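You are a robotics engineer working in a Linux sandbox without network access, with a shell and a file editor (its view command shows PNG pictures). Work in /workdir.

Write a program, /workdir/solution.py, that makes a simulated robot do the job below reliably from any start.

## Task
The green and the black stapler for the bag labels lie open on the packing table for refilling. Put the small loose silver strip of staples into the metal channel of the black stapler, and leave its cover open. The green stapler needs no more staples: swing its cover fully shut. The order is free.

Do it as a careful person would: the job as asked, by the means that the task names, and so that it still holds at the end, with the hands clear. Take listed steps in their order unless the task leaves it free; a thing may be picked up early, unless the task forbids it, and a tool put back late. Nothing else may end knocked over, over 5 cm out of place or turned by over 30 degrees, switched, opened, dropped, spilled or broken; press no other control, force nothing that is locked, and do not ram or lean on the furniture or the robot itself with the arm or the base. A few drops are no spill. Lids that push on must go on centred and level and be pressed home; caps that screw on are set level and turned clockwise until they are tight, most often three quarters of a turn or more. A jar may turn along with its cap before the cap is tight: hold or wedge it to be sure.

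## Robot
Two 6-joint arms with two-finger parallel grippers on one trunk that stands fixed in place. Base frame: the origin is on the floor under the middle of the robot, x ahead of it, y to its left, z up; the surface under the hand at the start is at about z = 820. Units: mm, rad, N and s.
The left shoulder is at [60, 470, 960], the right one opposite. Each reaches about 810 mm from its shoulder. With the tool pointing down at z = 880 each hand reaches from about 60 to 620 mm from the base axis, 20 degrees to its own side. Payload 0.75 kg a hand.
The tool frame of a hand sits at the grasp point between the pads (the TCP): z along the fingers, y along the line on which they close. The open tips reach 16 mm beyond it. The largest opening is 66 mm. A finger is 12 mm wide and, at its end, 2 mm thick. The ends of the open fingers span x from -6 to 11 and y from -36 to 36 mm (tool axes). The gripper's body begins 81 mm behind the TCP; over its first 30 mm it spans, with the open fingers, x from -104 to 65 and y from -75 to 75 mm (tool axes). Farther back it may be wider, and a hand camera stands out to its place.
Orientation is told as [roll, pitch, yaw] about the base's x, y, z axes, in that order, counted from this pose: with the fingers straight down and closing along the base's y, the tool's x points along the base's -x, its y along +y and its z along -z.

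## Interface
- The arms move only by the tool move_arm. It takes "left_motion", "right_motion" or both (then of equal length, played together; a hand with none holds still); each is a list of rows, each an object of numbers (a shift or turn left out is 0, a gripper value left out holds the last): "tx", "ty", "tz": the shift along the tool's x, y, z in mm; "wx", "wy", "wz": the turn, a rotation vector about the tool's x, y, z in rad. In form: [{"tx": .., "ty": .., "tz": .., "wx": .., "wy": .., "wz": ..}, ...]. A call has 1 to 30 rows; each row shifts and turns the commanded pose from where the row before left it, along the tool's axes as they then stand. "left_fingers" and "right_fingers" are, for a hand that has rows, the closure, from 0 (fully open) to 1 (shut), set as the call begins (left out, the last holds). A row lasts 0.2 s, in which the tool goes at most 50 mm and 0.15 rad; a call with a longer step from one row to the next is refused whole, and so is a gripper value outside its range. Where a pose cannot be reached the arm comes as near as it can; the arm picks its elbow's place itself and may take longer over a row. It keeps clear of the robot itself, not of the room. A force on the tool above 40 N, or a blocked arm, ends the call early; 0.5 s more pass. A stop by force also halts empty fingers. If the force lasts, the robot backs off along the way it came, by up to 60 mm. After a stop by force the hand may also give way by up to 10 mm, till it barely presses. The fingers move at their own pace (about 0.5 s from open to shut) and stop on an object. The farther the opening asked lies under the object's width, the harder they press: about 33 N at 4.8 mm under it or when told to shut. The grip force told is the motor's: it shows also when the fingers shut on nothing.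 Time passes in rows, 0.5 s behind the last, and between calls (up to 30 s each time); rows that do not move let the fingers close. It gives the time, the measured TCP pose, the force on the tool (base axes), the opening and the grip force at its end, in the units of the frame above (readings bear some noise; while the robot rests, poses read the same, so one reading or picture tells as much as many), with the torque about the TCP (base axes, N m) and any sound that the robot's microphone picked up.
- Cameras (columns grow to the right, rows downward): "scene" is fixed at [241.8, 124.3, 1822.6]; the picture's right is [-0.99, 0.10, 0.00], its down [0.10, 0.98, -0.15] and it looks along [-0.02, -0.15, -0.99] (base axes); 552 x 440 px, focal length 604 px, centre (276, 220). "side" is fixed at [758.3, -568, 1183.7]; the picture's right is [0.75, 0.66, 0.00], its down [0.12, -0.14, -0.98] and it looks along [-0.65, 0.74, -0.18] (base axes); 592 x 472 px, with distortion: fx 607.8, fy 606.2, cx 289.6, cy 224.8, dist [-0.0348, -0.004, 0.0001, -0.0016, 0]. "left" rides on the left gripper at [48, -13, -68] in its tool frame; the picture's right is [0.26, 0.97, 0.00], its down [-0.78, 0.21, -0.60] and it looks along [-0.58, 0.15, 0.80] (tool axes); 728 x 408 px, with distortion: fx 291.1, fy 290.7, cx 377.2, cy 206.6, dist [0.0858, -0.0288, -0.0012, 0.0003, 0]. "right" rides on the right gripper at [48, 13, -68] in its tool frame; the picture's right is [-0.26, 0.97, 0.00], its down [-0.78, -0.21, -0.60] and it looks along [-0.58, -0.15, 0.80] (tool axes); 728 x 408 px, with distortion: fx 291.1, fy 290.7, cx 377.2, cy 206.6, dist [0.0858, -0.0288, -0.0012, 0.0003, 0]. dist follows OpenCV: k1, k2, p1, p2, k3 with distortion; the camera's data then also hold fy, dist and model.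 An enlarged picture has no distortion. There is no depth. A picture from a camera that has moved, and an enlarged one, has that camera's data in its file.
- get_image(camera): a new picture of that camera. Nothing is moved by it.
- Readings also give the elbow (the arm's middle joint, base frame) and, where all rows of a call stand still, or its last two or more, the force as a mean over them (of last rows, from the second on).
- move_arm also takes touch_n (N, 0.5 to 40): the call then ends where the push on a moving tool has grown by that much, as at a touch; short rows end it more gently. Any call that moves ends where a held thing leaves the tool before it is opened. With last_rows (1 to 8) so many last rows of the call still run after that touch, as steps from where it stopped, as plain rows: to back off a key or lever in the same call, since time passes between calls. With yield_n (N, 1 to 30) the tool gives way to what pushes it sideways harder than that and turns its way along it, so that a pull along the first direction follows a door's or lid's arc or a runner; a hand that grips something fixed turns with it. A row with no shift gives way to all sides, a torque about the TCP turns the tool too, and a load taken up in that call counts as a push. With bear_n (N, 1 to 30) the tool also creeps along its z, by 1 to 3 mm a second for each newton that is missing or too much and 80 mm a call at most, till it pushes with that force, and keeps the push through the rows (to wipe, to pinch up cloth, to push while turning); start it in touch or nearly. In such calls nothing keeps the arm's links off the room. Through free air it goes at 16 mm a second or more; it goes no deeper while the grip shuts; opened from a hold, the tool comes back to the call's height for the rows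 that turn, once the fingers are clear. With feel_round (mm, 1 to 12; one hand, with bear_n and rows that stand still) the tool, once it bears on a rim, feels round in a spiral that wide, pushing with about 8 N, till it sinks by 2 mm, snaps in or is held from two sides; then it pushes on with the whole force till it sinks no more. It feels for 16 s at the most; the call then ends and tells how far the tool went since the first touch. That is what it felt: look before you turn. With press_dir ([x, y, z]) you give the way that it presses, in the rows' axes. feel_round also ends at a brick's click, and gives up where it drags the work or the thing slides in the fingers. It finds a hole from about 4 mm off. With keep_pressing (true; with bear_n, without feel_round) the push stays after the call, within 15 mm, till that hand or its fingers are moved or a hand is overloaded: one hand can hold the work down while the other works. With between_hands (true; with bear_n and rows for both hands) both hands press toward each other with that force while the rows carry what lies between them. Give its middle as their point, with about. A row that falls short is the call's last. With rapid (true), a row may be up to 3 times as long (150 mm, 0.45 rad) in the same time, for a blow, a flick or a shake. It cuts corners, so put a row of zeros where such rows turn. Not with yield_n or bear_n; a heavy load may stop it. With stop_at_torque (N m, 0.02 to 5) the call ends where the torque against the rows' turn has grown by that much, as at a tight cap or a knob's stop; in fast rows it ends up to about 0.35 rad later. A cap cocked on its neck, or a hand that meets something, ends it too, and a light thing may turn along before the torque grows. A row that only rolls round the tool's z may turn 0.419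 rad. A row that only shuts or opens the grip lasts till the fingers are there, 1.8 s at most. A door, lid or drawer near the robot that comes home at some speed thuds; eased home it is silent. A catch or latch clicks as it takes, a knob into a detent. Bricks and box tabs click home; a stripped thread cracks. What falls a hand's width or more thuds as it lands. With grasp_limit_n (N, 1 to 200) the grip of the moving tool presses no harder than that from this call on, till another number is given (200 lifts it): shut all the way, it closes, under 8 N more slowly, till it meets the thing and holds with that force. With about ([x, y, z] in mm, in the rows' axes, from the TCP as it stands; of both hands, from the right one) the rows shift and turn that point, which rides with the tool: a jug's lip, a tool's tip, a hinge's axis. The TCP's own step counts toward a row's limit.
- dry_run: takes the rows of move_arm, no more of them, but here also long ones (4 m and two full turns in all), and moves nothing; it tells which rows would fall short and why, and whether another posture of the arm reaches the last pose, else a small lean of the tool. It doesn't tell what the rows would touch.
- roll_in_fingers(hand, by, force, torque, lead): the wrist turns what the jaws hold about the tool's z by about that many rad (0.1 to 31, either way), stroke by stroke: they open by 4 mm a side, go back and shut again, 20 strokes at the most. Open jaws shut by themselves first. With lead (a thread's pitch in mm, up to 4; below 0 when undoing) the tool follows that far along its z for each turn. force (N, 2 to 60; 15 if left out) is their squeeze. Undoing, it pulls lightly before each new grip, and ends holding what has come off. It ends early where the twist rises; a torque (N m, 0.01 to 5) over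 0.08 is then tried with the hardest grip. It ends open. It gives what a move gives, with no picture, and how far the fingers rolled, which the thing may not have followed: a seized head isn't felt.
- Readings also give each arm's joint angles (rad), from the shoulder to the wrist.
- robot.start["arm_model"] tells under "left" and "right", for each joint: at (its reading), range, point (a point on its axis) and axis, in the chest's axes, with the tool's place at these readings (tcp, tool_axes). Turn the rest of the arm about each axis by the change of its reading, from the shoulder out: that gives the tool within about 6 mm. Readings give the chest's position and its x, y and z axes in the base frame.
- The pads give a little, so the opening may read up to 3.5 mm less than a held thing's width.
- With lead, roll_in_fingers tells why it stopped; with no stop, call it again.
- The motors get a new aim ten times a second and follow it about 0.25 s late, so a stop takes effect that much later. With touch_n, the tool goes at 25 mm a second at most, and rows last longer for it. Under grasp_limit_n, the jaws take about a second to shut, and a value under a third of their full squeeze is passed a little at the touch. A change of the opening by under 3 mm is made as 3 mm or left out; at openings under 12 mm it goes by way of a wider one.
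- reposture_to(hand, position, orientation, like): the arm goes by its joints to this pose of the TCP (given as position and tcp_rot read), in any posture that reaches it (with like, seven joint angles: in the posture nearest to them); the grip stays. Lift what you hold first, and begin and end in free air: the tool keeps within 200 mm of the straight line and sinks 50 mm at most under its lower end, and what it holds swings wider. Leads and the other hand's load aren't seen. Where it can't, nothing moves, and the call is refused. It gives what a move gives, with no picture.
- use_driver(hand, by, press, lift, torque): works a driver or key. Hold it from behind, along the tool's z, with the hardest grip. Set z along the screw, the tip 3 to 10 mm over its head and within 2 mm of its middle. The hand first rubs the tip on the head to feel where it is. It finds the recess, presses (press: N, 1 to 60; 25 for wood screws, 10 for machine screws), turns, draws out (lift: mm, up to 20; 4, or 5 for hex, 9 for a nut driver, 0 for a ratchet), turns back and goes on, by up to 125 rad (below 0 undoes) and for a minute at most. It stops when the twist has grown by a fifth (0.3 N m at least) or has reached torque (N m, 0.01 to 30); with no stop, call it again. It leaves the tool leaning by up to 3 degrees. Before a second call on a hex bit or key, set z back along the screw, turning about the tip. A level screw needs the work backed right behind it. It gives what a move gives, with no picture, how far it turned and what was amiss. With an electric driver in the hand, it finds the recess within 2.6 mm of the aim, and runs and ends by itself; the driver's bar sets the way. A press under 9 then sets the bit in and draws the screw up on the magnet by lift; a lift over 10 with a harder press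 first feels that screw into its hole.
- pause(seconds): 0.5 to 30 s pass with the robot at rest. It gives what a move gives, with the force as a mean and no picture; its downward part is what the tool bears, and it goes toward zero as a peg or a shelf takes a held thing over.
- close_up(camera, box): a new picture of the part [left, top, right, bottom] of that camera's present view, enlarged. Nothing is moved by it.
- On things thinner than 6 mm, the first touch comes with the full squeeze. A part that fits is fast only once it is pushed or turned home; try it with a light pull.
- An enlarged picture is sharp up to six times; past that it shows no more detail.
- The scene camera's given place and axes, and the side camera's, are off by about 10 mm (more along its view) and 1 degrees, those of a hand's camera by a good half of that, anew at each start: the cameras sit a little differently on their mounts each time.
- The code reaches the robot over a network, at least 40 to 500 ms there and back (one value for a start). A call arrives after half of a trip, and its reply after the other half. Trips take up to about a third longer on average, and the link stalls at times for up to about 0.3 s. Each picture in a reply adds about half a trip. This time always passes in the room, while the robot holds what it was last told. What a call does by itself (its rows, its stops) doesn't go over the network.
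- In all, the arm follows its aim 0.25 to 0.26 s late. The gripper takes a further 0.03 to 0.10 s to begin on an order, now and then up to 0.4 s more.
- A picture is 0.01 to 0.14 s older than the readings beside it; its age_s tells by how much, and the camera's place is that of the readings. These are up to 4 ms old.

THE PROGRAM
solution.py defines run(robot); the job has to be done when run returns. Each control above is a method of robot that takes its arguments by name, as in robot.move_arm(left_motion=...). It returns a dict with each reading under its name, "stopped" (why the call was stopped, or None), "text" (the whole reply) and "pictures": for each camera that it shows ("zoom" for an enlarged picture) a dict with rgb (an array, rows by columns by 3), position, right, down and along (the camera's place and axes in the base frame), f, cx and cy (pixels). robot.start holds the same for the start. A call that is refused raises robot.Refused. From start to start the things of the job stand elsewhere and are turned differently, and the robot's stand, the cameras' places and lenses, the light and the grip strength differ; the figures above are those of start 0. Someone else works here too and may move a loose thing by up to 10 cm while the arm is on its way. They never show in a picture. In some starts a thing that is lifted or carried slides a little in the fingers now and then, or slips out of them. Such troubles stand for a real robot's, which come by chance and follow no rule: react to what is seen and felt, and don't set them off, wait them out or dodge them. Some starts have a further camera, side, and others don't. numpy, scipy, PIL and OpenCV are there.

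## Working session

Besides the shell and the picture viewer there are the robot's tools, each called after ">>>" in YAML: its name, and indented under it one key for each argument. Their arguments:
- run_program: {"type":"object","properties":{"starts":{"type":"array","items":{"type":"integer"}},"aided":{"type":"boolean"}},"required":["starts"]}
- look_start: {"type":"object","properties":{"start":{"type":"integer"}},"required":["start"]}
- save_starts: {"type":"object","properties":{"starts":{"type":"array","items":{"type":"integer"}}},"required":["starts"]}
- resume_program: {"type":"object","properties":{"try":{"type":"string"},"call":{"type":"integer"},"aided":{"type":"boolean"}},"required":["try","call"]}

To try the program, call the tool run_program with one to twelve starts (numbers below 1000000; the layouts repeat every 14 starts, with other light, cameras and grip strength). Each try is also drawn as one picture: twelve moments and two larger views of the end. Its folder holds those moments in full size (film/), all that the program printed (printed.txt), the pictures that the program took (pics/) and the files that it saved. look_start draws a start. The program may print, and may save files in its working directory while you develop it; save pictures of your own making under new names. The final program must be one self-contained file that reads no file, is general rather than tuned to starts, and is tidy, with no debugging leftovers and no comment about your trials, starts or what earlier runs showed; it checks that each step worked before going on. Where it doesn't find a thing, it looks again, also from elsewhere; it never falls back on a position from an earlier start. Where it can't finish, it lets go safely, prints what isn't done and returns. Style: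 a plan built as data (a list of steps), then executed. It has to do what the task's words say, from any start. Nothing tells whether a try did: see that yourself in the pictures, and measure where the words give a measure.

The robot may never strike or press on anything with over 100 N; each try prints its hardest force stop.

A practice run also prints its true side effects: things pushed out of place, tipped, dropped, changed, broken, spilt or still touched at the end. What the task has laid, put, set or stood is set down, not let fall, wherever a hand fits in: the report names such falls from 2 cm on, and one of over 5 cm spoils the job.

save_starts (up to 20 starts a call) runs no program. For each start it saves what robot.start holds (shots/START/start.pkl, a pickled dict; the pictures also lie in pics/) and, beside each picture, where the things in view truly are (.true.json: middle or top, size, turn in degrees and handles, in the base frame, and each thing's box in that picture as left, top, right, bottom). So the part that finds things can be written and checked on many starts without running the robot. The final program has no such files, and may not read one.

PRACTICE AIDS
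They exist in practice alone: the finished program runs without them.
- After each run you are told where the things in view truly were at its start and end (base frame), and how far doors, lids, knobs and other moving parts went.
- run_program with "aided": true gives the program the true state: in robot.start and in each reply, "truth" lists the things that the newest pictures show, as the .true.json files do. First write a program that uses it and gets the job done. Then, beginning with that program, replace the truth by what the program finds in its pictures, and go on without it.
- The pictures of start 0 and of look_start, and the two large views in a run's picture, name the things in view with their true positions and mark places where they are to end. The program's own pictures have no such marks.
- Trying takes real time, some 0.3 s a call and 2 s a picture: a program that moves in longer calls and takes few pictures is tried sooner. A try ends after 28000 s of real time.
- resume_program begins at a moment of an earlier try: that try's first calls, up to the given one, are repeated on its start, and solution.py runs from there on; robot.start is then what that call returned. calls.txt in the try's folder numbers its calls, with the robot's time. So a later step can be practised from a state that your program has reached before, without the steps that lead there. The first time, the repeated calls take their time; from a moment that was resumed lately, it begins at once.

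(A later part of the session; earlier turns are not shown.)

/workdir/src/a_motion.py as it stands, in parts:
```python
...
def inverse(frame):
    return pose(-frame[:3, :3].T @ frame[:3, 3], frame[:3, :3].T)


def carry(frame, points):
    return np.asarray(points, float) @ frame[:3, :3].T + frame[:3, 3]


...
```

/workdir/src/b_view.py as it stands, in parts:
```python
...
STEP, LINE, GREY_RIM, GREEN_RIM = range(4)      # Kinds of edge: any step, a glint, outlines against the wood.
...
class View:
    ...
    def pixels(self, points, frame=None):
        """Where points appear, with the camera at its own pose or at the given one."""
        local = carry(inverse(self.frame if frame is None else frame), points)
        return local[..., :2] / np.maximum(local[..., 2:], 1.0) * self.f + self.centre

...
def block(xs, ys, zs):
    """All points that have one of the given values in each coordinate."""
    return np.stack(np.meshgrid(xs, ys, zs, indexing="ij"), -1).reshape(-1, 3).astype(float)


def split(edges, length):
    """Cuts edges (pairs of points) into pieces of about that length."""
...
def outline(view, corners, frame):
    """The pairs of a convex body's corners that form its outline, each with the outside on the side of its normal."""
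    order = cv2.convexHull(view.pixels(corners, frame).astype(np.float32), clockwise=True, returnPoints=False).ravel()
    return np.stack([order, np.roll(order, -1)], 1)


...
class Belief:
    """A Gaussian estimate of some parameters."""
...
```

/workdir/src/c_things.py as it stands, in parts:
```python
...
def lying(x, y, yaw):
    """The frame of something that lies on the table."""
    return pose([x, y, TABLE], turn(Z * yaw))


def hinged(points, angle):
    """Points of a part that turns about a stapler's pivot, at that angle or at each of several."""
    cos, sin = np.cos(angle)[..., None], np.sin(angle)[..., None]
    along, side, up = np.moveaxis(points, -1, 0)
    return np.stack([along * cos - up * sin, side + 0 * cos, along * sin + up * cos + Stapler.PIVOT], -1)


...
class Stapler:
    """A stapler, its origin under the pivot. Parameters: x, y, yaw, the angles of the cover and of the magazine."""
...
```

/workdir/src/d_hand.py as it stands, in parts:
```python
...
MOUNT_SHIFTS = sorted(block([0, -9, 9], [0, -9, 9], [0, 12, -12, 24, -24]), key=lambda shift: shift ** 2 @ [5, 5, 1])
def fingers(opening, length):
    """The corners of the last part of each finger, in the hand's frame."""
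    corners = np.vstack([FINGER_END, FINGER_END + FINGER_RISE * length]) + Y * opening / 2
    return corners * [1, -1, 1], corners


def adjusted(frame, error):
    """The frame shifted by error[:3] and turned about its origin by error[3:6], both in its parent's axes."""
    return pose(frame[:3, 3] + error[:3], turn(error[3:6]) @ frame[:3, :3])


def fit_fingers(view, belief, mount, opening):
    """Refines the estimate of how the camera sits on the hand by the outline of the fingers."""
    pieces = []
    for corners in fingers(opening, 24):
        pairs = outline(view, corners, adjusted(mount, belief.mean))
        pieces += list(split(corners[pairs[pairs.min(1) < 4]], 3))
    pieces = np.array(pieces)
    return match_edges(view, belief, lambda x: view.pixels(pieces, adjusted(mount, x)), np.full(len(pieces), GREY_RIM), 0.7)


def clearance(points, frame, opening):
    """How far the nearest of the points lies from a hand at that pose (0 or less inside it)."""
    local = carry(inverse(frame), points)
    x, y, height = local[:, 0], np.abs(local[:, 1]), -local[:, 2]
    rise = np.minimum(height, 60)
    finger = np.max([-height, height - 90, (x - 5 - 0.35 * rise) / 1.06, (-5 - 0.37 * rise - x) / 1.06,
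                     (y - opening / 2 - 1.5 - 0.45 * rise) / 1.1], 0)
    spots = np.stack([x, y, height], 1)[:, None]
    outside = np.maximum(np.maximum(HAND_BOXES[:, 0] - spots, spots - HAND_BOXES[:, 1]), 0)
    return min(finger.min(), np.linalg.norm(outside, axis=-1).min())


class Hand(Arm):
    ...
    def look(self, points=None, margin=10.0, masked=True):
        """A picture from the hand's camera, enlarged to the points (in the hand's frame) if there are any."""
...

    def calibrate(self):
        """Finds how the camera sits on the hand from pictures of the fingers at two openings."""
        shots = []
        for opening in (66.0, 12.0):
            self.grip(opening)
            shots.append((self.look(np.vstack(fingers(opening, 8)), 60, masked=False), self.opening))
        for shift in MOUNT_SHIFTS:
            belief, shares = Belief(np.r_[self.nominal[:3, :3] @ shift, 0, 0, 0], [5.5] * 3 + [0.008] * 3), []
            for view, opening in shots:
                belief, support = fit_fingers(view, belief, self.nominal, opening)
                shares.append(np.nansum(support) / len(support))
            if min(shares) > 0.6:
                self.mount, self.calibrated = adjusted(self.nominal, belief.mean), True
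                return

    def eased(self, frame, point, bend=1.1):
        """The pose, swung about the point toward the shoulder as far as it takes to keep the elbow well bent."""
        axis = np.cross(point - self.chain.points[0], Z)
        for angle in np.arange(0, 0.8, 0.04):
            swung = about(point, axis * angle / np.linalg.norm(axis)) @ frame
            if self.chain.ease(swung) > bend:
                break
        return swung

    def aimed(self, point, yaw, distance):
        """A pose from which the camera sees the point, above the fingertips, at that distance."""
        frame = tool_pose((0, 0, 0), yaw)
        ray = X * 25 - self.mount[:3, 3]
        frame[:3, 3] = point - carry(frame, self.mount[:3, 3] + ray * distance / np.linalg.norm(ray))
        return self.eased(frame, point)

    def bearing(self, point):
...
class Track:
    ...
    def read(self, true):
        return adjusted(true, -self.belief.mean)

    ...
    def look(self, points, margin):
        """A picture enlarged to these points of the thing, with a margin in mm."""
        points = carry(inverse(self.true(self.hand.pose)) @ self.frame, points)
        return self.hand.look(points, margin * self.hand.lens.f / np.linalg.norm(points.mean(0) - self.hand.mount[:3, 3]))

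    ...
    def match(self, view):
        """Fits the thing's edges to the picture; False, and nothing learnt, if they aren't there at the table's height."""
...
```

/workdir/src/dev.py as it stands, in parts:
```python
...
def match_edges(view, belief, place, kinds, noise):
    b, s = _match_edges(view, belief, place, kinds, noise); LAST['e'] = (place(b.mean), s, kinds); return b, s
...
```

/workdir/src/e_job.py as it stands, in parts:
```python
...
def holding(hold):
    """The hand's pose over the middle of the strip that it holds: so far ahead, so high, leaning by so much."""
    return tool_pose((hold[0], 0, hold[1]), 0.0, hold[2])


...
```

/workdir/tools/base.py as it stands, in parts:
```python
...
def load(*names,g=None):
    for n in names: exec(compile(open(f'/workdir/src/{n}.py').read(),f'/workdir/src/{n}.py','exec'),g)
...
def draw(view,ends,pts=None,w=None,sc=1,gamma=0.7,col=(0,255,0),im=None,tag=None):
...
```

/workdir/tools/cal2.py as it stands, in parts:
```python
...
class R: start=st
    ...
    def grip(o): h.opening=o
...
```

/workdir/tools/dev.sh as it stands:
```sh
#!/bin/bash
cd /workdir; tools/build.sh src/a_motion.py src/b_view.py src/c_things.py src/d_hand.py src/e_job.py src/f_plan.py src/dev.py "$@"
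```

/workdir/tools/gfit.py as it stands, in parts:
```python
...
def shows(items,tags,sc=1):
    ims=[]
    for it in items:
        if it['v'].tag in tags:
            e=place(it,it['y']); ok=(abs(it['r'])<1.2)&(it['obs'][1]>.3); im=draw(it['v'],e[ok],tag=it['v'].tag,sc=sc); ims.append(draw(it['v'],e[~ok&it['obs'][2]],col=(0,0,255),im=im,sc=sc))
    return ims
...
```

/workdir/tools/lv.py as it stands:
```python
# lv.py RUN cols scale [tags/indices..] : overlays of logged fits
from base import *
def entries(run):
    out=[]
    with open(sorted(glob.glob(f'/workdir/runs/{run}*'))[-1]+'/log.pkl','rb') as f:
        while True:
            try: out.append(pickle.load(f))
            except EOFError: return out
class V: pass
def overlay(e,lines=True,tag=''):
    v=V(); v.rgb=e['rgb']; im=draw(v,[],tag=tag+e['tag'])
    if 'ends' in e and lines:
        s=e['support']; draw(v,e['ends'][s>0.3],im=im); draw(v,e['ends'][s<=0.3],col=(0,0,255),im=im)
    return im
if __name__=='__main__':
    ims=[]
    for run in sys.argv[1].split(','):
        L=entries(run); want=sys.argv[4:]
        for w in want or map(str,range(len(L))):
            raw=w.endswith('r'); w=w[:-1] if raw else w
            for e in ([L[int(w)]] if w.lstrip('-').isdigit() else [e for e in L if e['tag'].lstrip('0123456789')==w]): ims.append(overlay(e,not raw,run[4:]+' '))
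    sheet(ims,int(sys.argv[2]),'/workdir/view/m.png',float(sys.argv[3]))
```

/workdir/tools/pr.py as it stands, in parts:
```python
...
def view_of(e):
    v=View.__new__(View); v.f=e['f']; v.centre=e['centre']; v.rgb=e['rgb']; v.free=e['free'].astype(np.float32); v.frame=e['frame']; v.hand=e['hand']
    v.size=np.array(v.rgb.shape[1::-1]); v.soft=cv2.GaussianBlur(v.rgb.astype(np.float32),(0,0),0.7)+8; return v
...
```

```bash
cd /workdir && python3 - <<'EOF'
s=open('src/d_hand.py').read()
a=s.index('    def calibrate(self):'); b=s.index('    def eased(')
s=s[:a]+'''    def calibrate(self):
        """Finds how the camera sits on the hand: roughly from a whole picture of the fingers, then from enlarged ones."""
        spread = [5.5] * 3 + [0.008] * 3
        self.grip(66.0)
        view = self.look(masked=False)
        for shift in MOUNT_SHIFTS:
            belief, share = self.fit_fingers(view, Belief(np.r_[self.nominal[:3, :3] @ shift, 0, 0, 0], spread))
            if share > 0.8:
                break
        else:
            return
        self.mount, shares = adjusted(self.nominal, belief.mean), []
        belief = Belief(np.r_[belief.mean[:3], 0, 0, 0], spread)
        for opening in (66.0, 12.0):
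            self.grip(opening)
            belief, share = self.fit_fingers(self.look(np.vstack(fingers(opening, 8)), 50, masked=False), belief)
            shares.append(share)
        if min(shares) > 0.6:
            self.mount, self.calibrated = adjusted(self.nominal, belief.mean), True

    def fit_fingers(self, view, belief):
        """Refines the estimate of the camera's place by the fingers' outline; also gives the share of it that shows."""
        pieces = []
        for corners in fingers(self.opening, 24):
            pairs = outline(view, corners, adjusted(self.nominal, belief.mean))
            pieces += list(split(corners[pairs[pairs.min(1) < 4]], 3))
        place = lambda x: view.pixels(pieces, adjusted(self.nominal, x))
        belief, support = match_edges(view, belief, place, np.full(len(pieces), GREY_RIM), 0.7)
        return belief, np.nansum(support) / len(support)

'''+s[b:]
a=s.index('def fit_fingers(view, belief, mount'); b=s.index('def clearance(')
s=s[:a]+s[b:]
s=s.replace("place = lambda x: view.pixels(pieces, adjusted(self.nominal, x))","pieces = np.array(pieces)\n        place = lambda x: view.pixels(pieces, adjusted(self.nominal, x))")
open('src/d_hand.py','w').write(s)
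EOF
sed -n '/^> pick_strip/,/^> clear_channel 198/p' runs/038_start86/dev.txt | head -24 | cut -c1-130; grep -m2 "  touch" runs/038_start86/dev.txt | cut -c1-250; cd tools; python3 lv.py 038_start86 3 0.7 38r 41 42r 43r 44r 45r
```

```text
> pick_strip 148.2 112.6
  way [180.   0.   0.]
  34s ok 1.00 z3.0 tip=[-1.3 -0.3 57.9] d=[-0.8 -0.9  0.8] e=-1.3 [4.  0.5 1.2] p=[320. 231.] [161.7]
  35s ok 1.00 z3.1 tip=[ 0.7  0.2 24.1] d=[0.4 0.8 0.3] e=-1.0 [4.2 0.3 1. ] p=[320. 231.] [161.7]
  36s ok 1.00 z3.3 tip=[1.7 0.2 9.4] d=[0.4 0.3 0.1] e=-0.9 [4.2 0.3 0.8] p=[320. 231.] [161.7]
  37s ok 1.00 z3.4 tip=[ 1.2 -0.2  1.2] d=[0.1 0.2 0. ] e=-0.8 [4.1 0.3 0.8] p=[320. 231.] [161.7]
   38held [-0.5  1.   0.1] 8.4
> carry_strip 164.0 112.6
  arrived [ 1.1  0.7 -3.6] 17
  39b ok 0.94 z1.5 tip=[69.  -0.8 43.5] d=[-0.1 -0.4  0.1] e=-1.3 [ 3.8 -0.3  1.3] p=[321.  75.] [-43.7 137.9  14.4]
> insert_strip 176.2 112.6
  40b ok 0.95 z2.0 tip=[67.8  0.3 36.6] d=[ 0.2  0.  -0. ] e=-1.3 [ 3.8 -0.3  1.2] p=[321.  75.] [-43.7 137.9  14.5]
  41b ok 0.90 z2.0 tip=[70.3 -0.1 34.7] d=[-0.  -0.   0.1] e=-1.2 [ 3.7 -0.2  1.2] p=[321.  75.] [-43.6 137.8  14.5]
   42last [-0.5  1.   0.1] 8.4
  release [0.39, -0.21, -0.82] [ 0.1  0.  -0.2] [0.53, 0.08, -0.85]
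> inspect_channel 187.7 112.6
  43b ok 0.96 z1.5 tip=[33.9 -0.4 62.2] d=[-1.7 -0.1  0.5] e=-0.7 [ 3.7 -0.2  1.2] p=[322.  74.] [-43.6 137.8  14.5]
  end 0.17 at 29.0 from 28
  44b ok 0.98 z1.6 tip=[68.7  0.7 50.1] d=[ 0.7  0.2 -0.3] e=-1.1 [ 3.8 -0.1  1.3] p=[322.  74.] [-43.7 137.8  14.6]
  end 0.05 at 67.4 from 38
> survey 192.8 112.6
> inspect_channel 192.8 112.6
  45b ok 0.97 z1.6 tip=[36.   1.4 62.1] d=[-0.4 -0.5  0.5] e=-0.6 [ 3.8 -0.2  0.8] p=[322.  74.] [-43.9 137.8  14.6]
  end 0.18 at 29.2 from 28
  touch 843.3 841.2/8 840.5/7 838.6/8 836.8/7 834.7/7 833.1/6 832.0/7 830.4/7 829.2/6 828.1/8 827.8/13 827.1/16 826.6/16 825.4/18 825.0/19 823.8/22 822.2/22
  touch 839.2 835.6/7 834.2/6 832.9/6 831.9/6 829.9/7 828.7/7 826.8/7 825.2/6 824.1/7 822.8/5 821.8/12 821.6/18 821.5/18 821.6/4
```

View /workdir/view/m.png

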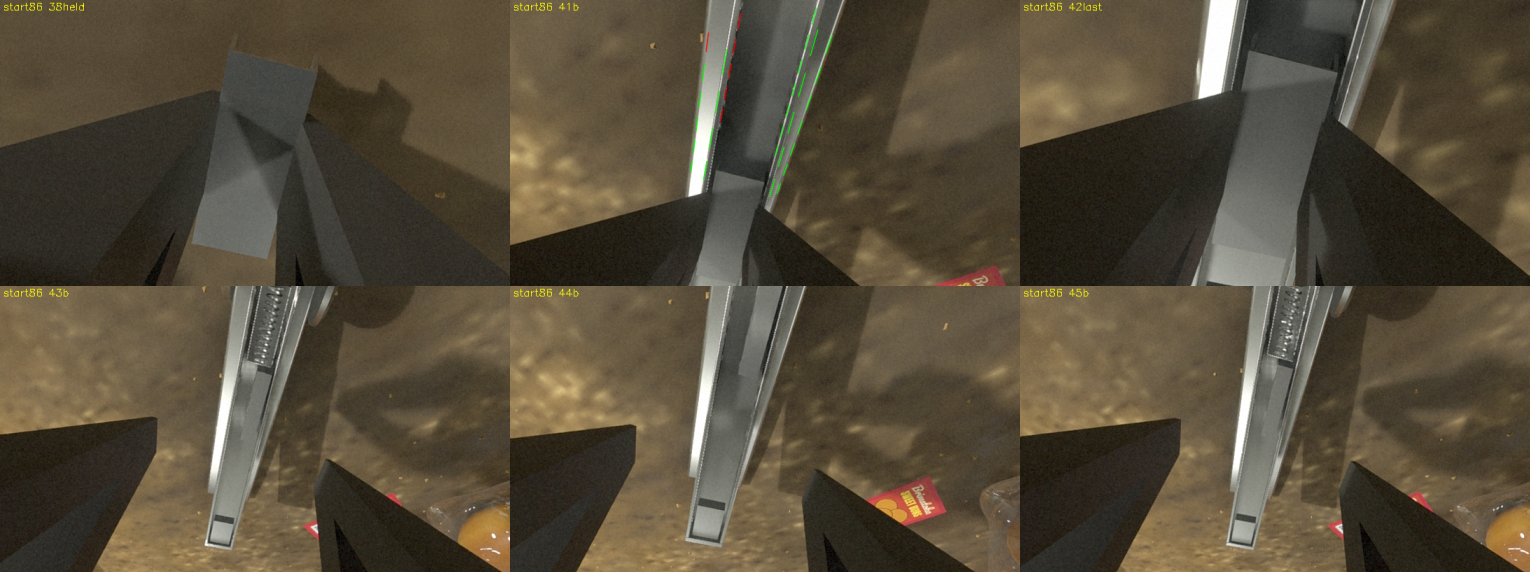

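```bash
cd /workdir/tools && cat > rel.py <<'EOF'
import glob,re,sys,numpy as np
rows=[]
for d in sorted(glob.glob('/workdir/runs/0[2-9]*/dev.txt')):
    run=d.split('/')[-2]
    if int(run[:3])<int(sys.argv[1]): continue
    lines=open(d).read().split('\n')
    for i,l in enumerate(lines):
        m=re.match(r'  release \[(.*?)\] \[(.*?)\] \[(.*?)\]',l)
        if m:
            a,b=(np.array(m.group(k).split(','),float) for k in (1,3)); h=np.array(re.search(r'last \[(.*?)\]',lines[i-1]).group(1).split(),float)
            rows.append((h[1]+a[2]-5*abs(np.sin(np.radians(h[2])))*1,run,h[1],h[2],a[1],b[1],-a[2],-b[2]))
rows.sort()
for r in rows[:int(sys.argv[2])]: print('depth %.1f %s hold %.1f lean %.0f side %.2f -> %.2f height %.1f -> %.1f'%r)
A=np.array([(r[0],*r[2:]) for r in rows]); print(len(A),A.mean(0).round(2),A.std(0).round(2))
EOF
python3 rel.py 26 16; python3 - <<'EOF'
import pickle,glob,numpy as np
R=[]
for d in sorted(glob.glob('/workdir/runs/038*/lag.pkl')):
    f=open(d,'rb')
    while True:
        try: e=pickle.load(f)
        except EOFError: break
        if e['side']=='left' and e['d'][1]!=0 and e['gain']==0.5: R.append((int(d.split('start')[1][:2]),np.hypot(e['p'][0]-60,e['p'][1]-470),e['d'][1]>0,e['seen'][1]*1000,e['lag'][int(e['d'][1]>0),1]*1000))
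R=np.array(R,float)
for up in (1,0):
    for lo,hi in ((200,350),(350,450),(450,550),(550,700)):
        s=R[(R[:,2]==up)&(R[:,1]>lo)&(R[:,1]<=hi)]; print('down' if up else 'up',lo,hi,len(s),'seen %.1f sd %.1f surprise %.1f sd %.1f'%(s[:,3].mean(),s[:,3].std(),(s[:,3]-s[:,4]).mean(),(s[:,3]-s[:,4]).std()))
EOF
grep -h -A2 "^> carry_strip" ../runs/038*/dev.txt | grep arrived | awk '{printf "%s ", $0}' | sed 's/arrived//g' | tr -s ' '
```

```text
depth -1.1 034_start78 hold 1.6 lean 15 side -0.24 -> -0.47 height 1.3 -> 1.2
depth -0.8 035_start8 hold 2.1 lean 16 side -0.21 -> 0.25 height 1.5 -> 1.3
depth -0.6 031_start50 hold 2.2 lean 16 side 0.02 -> -0.29 height 1.5 -> 0.4
depth -0.6 026_start36 hold 2.0 lean 16 side 0.08 -> 0.00 height 1.2 -> 1.4
depth -0.5 030_start53 hold 0.8 lean 4 side -0.18 -> -0.28 height 0.9 -> 1.2
depth -0.4 034_start73 hold 1.3 lean 8 side -0.02 -> 0.45 height 1.0 -> 1.5
depth -0.4 026_start38 hold 2.0 lean 16 side -0.24 -> 0.29 height 1.0 -> 1.2
depth -0.1 033_start64 hold 1.2 lean 12 side 0.23 -> 1.26 height 0.3 -> 0.8
depth -0.1 036_start2 hold 0.9 lean -0 side 0.01 -> -0.12 height 1.0 -> 0.9
depth -0.1 030_start46 hold 0.3 lean -0 side -0.10 -> -0.41 height 0.4 -> 0.7
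depth -0.1 033_start66 hold 2.6 lean 16 side -0.24 -> 0.64 height 1.2 -> 1.1
depth -0.0 034_start77 hold 1.5 lean 12 side -0.08 -> 1.50 height 0.5 -> 0.6
depth 0.0 031_start59 hold 2.1 lean 8 side 0.04 -> 0.18 height 1.4 -> 1.9
depth 0.1 036_start3 hold 1.0 lean 4 side -0.12 -> -0.87 height 0.6 -> -1.1
depth 0.1 034_start75 hold 1.5 lean 0 side -0.20 -> -0.03 height 1.4 -> 1.4
depth 0.2 038_start86 hold 1.0 lean 0 side -0.21 -> 0.08 height 0.8 -> 0.8
49 [ 0.35  1.71  5.8  -0.06  0.07  0.84  0.78] [0.6  0.74 6.23 0.17 0.53 0.37 0.68]
down 200 350 124 seen -1.1 sd 4.0 surprise 2.0 sd 4.4
down 350 450 15 seen -1.8 sd 2.4 surprise 0.4 sd 2.4
down 450 550 56 seen -5.2 sd 4.8 surprise -1.7 sd 4.3
down 550 700 50 seen -5.4 sd 4.5 surprise -1.7 sd 5.3
up 200 350 63 seen -30.6 sd 4.2 surprise 4.5 sd 7.9
up 350 450 7 seen -34.3 sd 5.8 surprise 5.8 sd 9.3
up 450 550 57 seen -45.2 sd 4.8 surprise -3.6 sd 5.0
up 550 700 31 seen -49.6 sd 3.8 surprise -5.5 sd 6.0
 [-0.2 1.1 -4.9] 23 [-1.4 0.9 -0.7] 20 [-0.2 0.5 0.4] 33 [-0.1 -0.5 0.9] 20 [-0.9 2.2 -3.5] 33 [0.3 0.5 0.6] 12 [-2.6 1.4 -4.1] 25 [ 1.1 0.7 -3.6] 17 [ 2.4 0.3 -3.4] 23 [ 1.4 0. -2.8] 22 [ 0.5 0.3 -1.4] 22 [-0.5 0.7 -1.6] 13 [ 0.3 0.4 -4.1] 21 
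```

```bash
cd /workdir/tools && cat > last.py <<'EOF'
from pr import *
ims=[]
for run in sys.argv[1:]:
    L=entries(run); k=[i for i,e in enumerate(L) if e['tag'].endswith('last') and L[i-1]['tag'][-1]=='b'][0]; e,b=L[k],L[k-1]
    v=view_of(e); x=b['post'][0]; cam=inverse(lying(*x[6:9]))@adjusted(v.hand,x)@e['mount']
    S=inverse(holding(e['hold'])); legs=carry(S,block([-12.5],[-4.65,4.65],[0,5])); c=v.pixels(legs,e['mount']).mean(0).astype(int)
    im=draw(v,[],sc=2,gamma=0.5)
    for p in v.pixels(legs,e['mount']): cv2.circle(im,tuple(((p+.5)*2).astype(int).tolist()),2,(0,0,255),-1)
    for y in (-6.85,-5.6,5.6,6.85):
        for p in v.pixels(hinged(block(np.arange(48,66,3.),[y],[Stapler.WALL]),x[10]),cam): cv2.circle(im,tuple(((p+.5)*2).astype(int).tolist()),1,(0,255,0),-1)
    im=cv2.copyMakeBorder(im,200,200,300,300,0); crop=im[2*c[1]+200-130:2*c[1]+200+130,2*c[0]+300-250:2*c[0]+300+250].copy(); cv2.putText(crop,run,(4,14),0,0.5,(0,255,255),1); ims.append(crop)
cv2.imwrite('/workdir/view/m.png',np.vstack([np.hstack(ims[i:i+3]) for i in range(0,len(ims),3)]))
EOF
python3 last.py 038_start86 038_start84 038_start88 038_start89 038_start90 038_start83
```

```text
(no output)
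```

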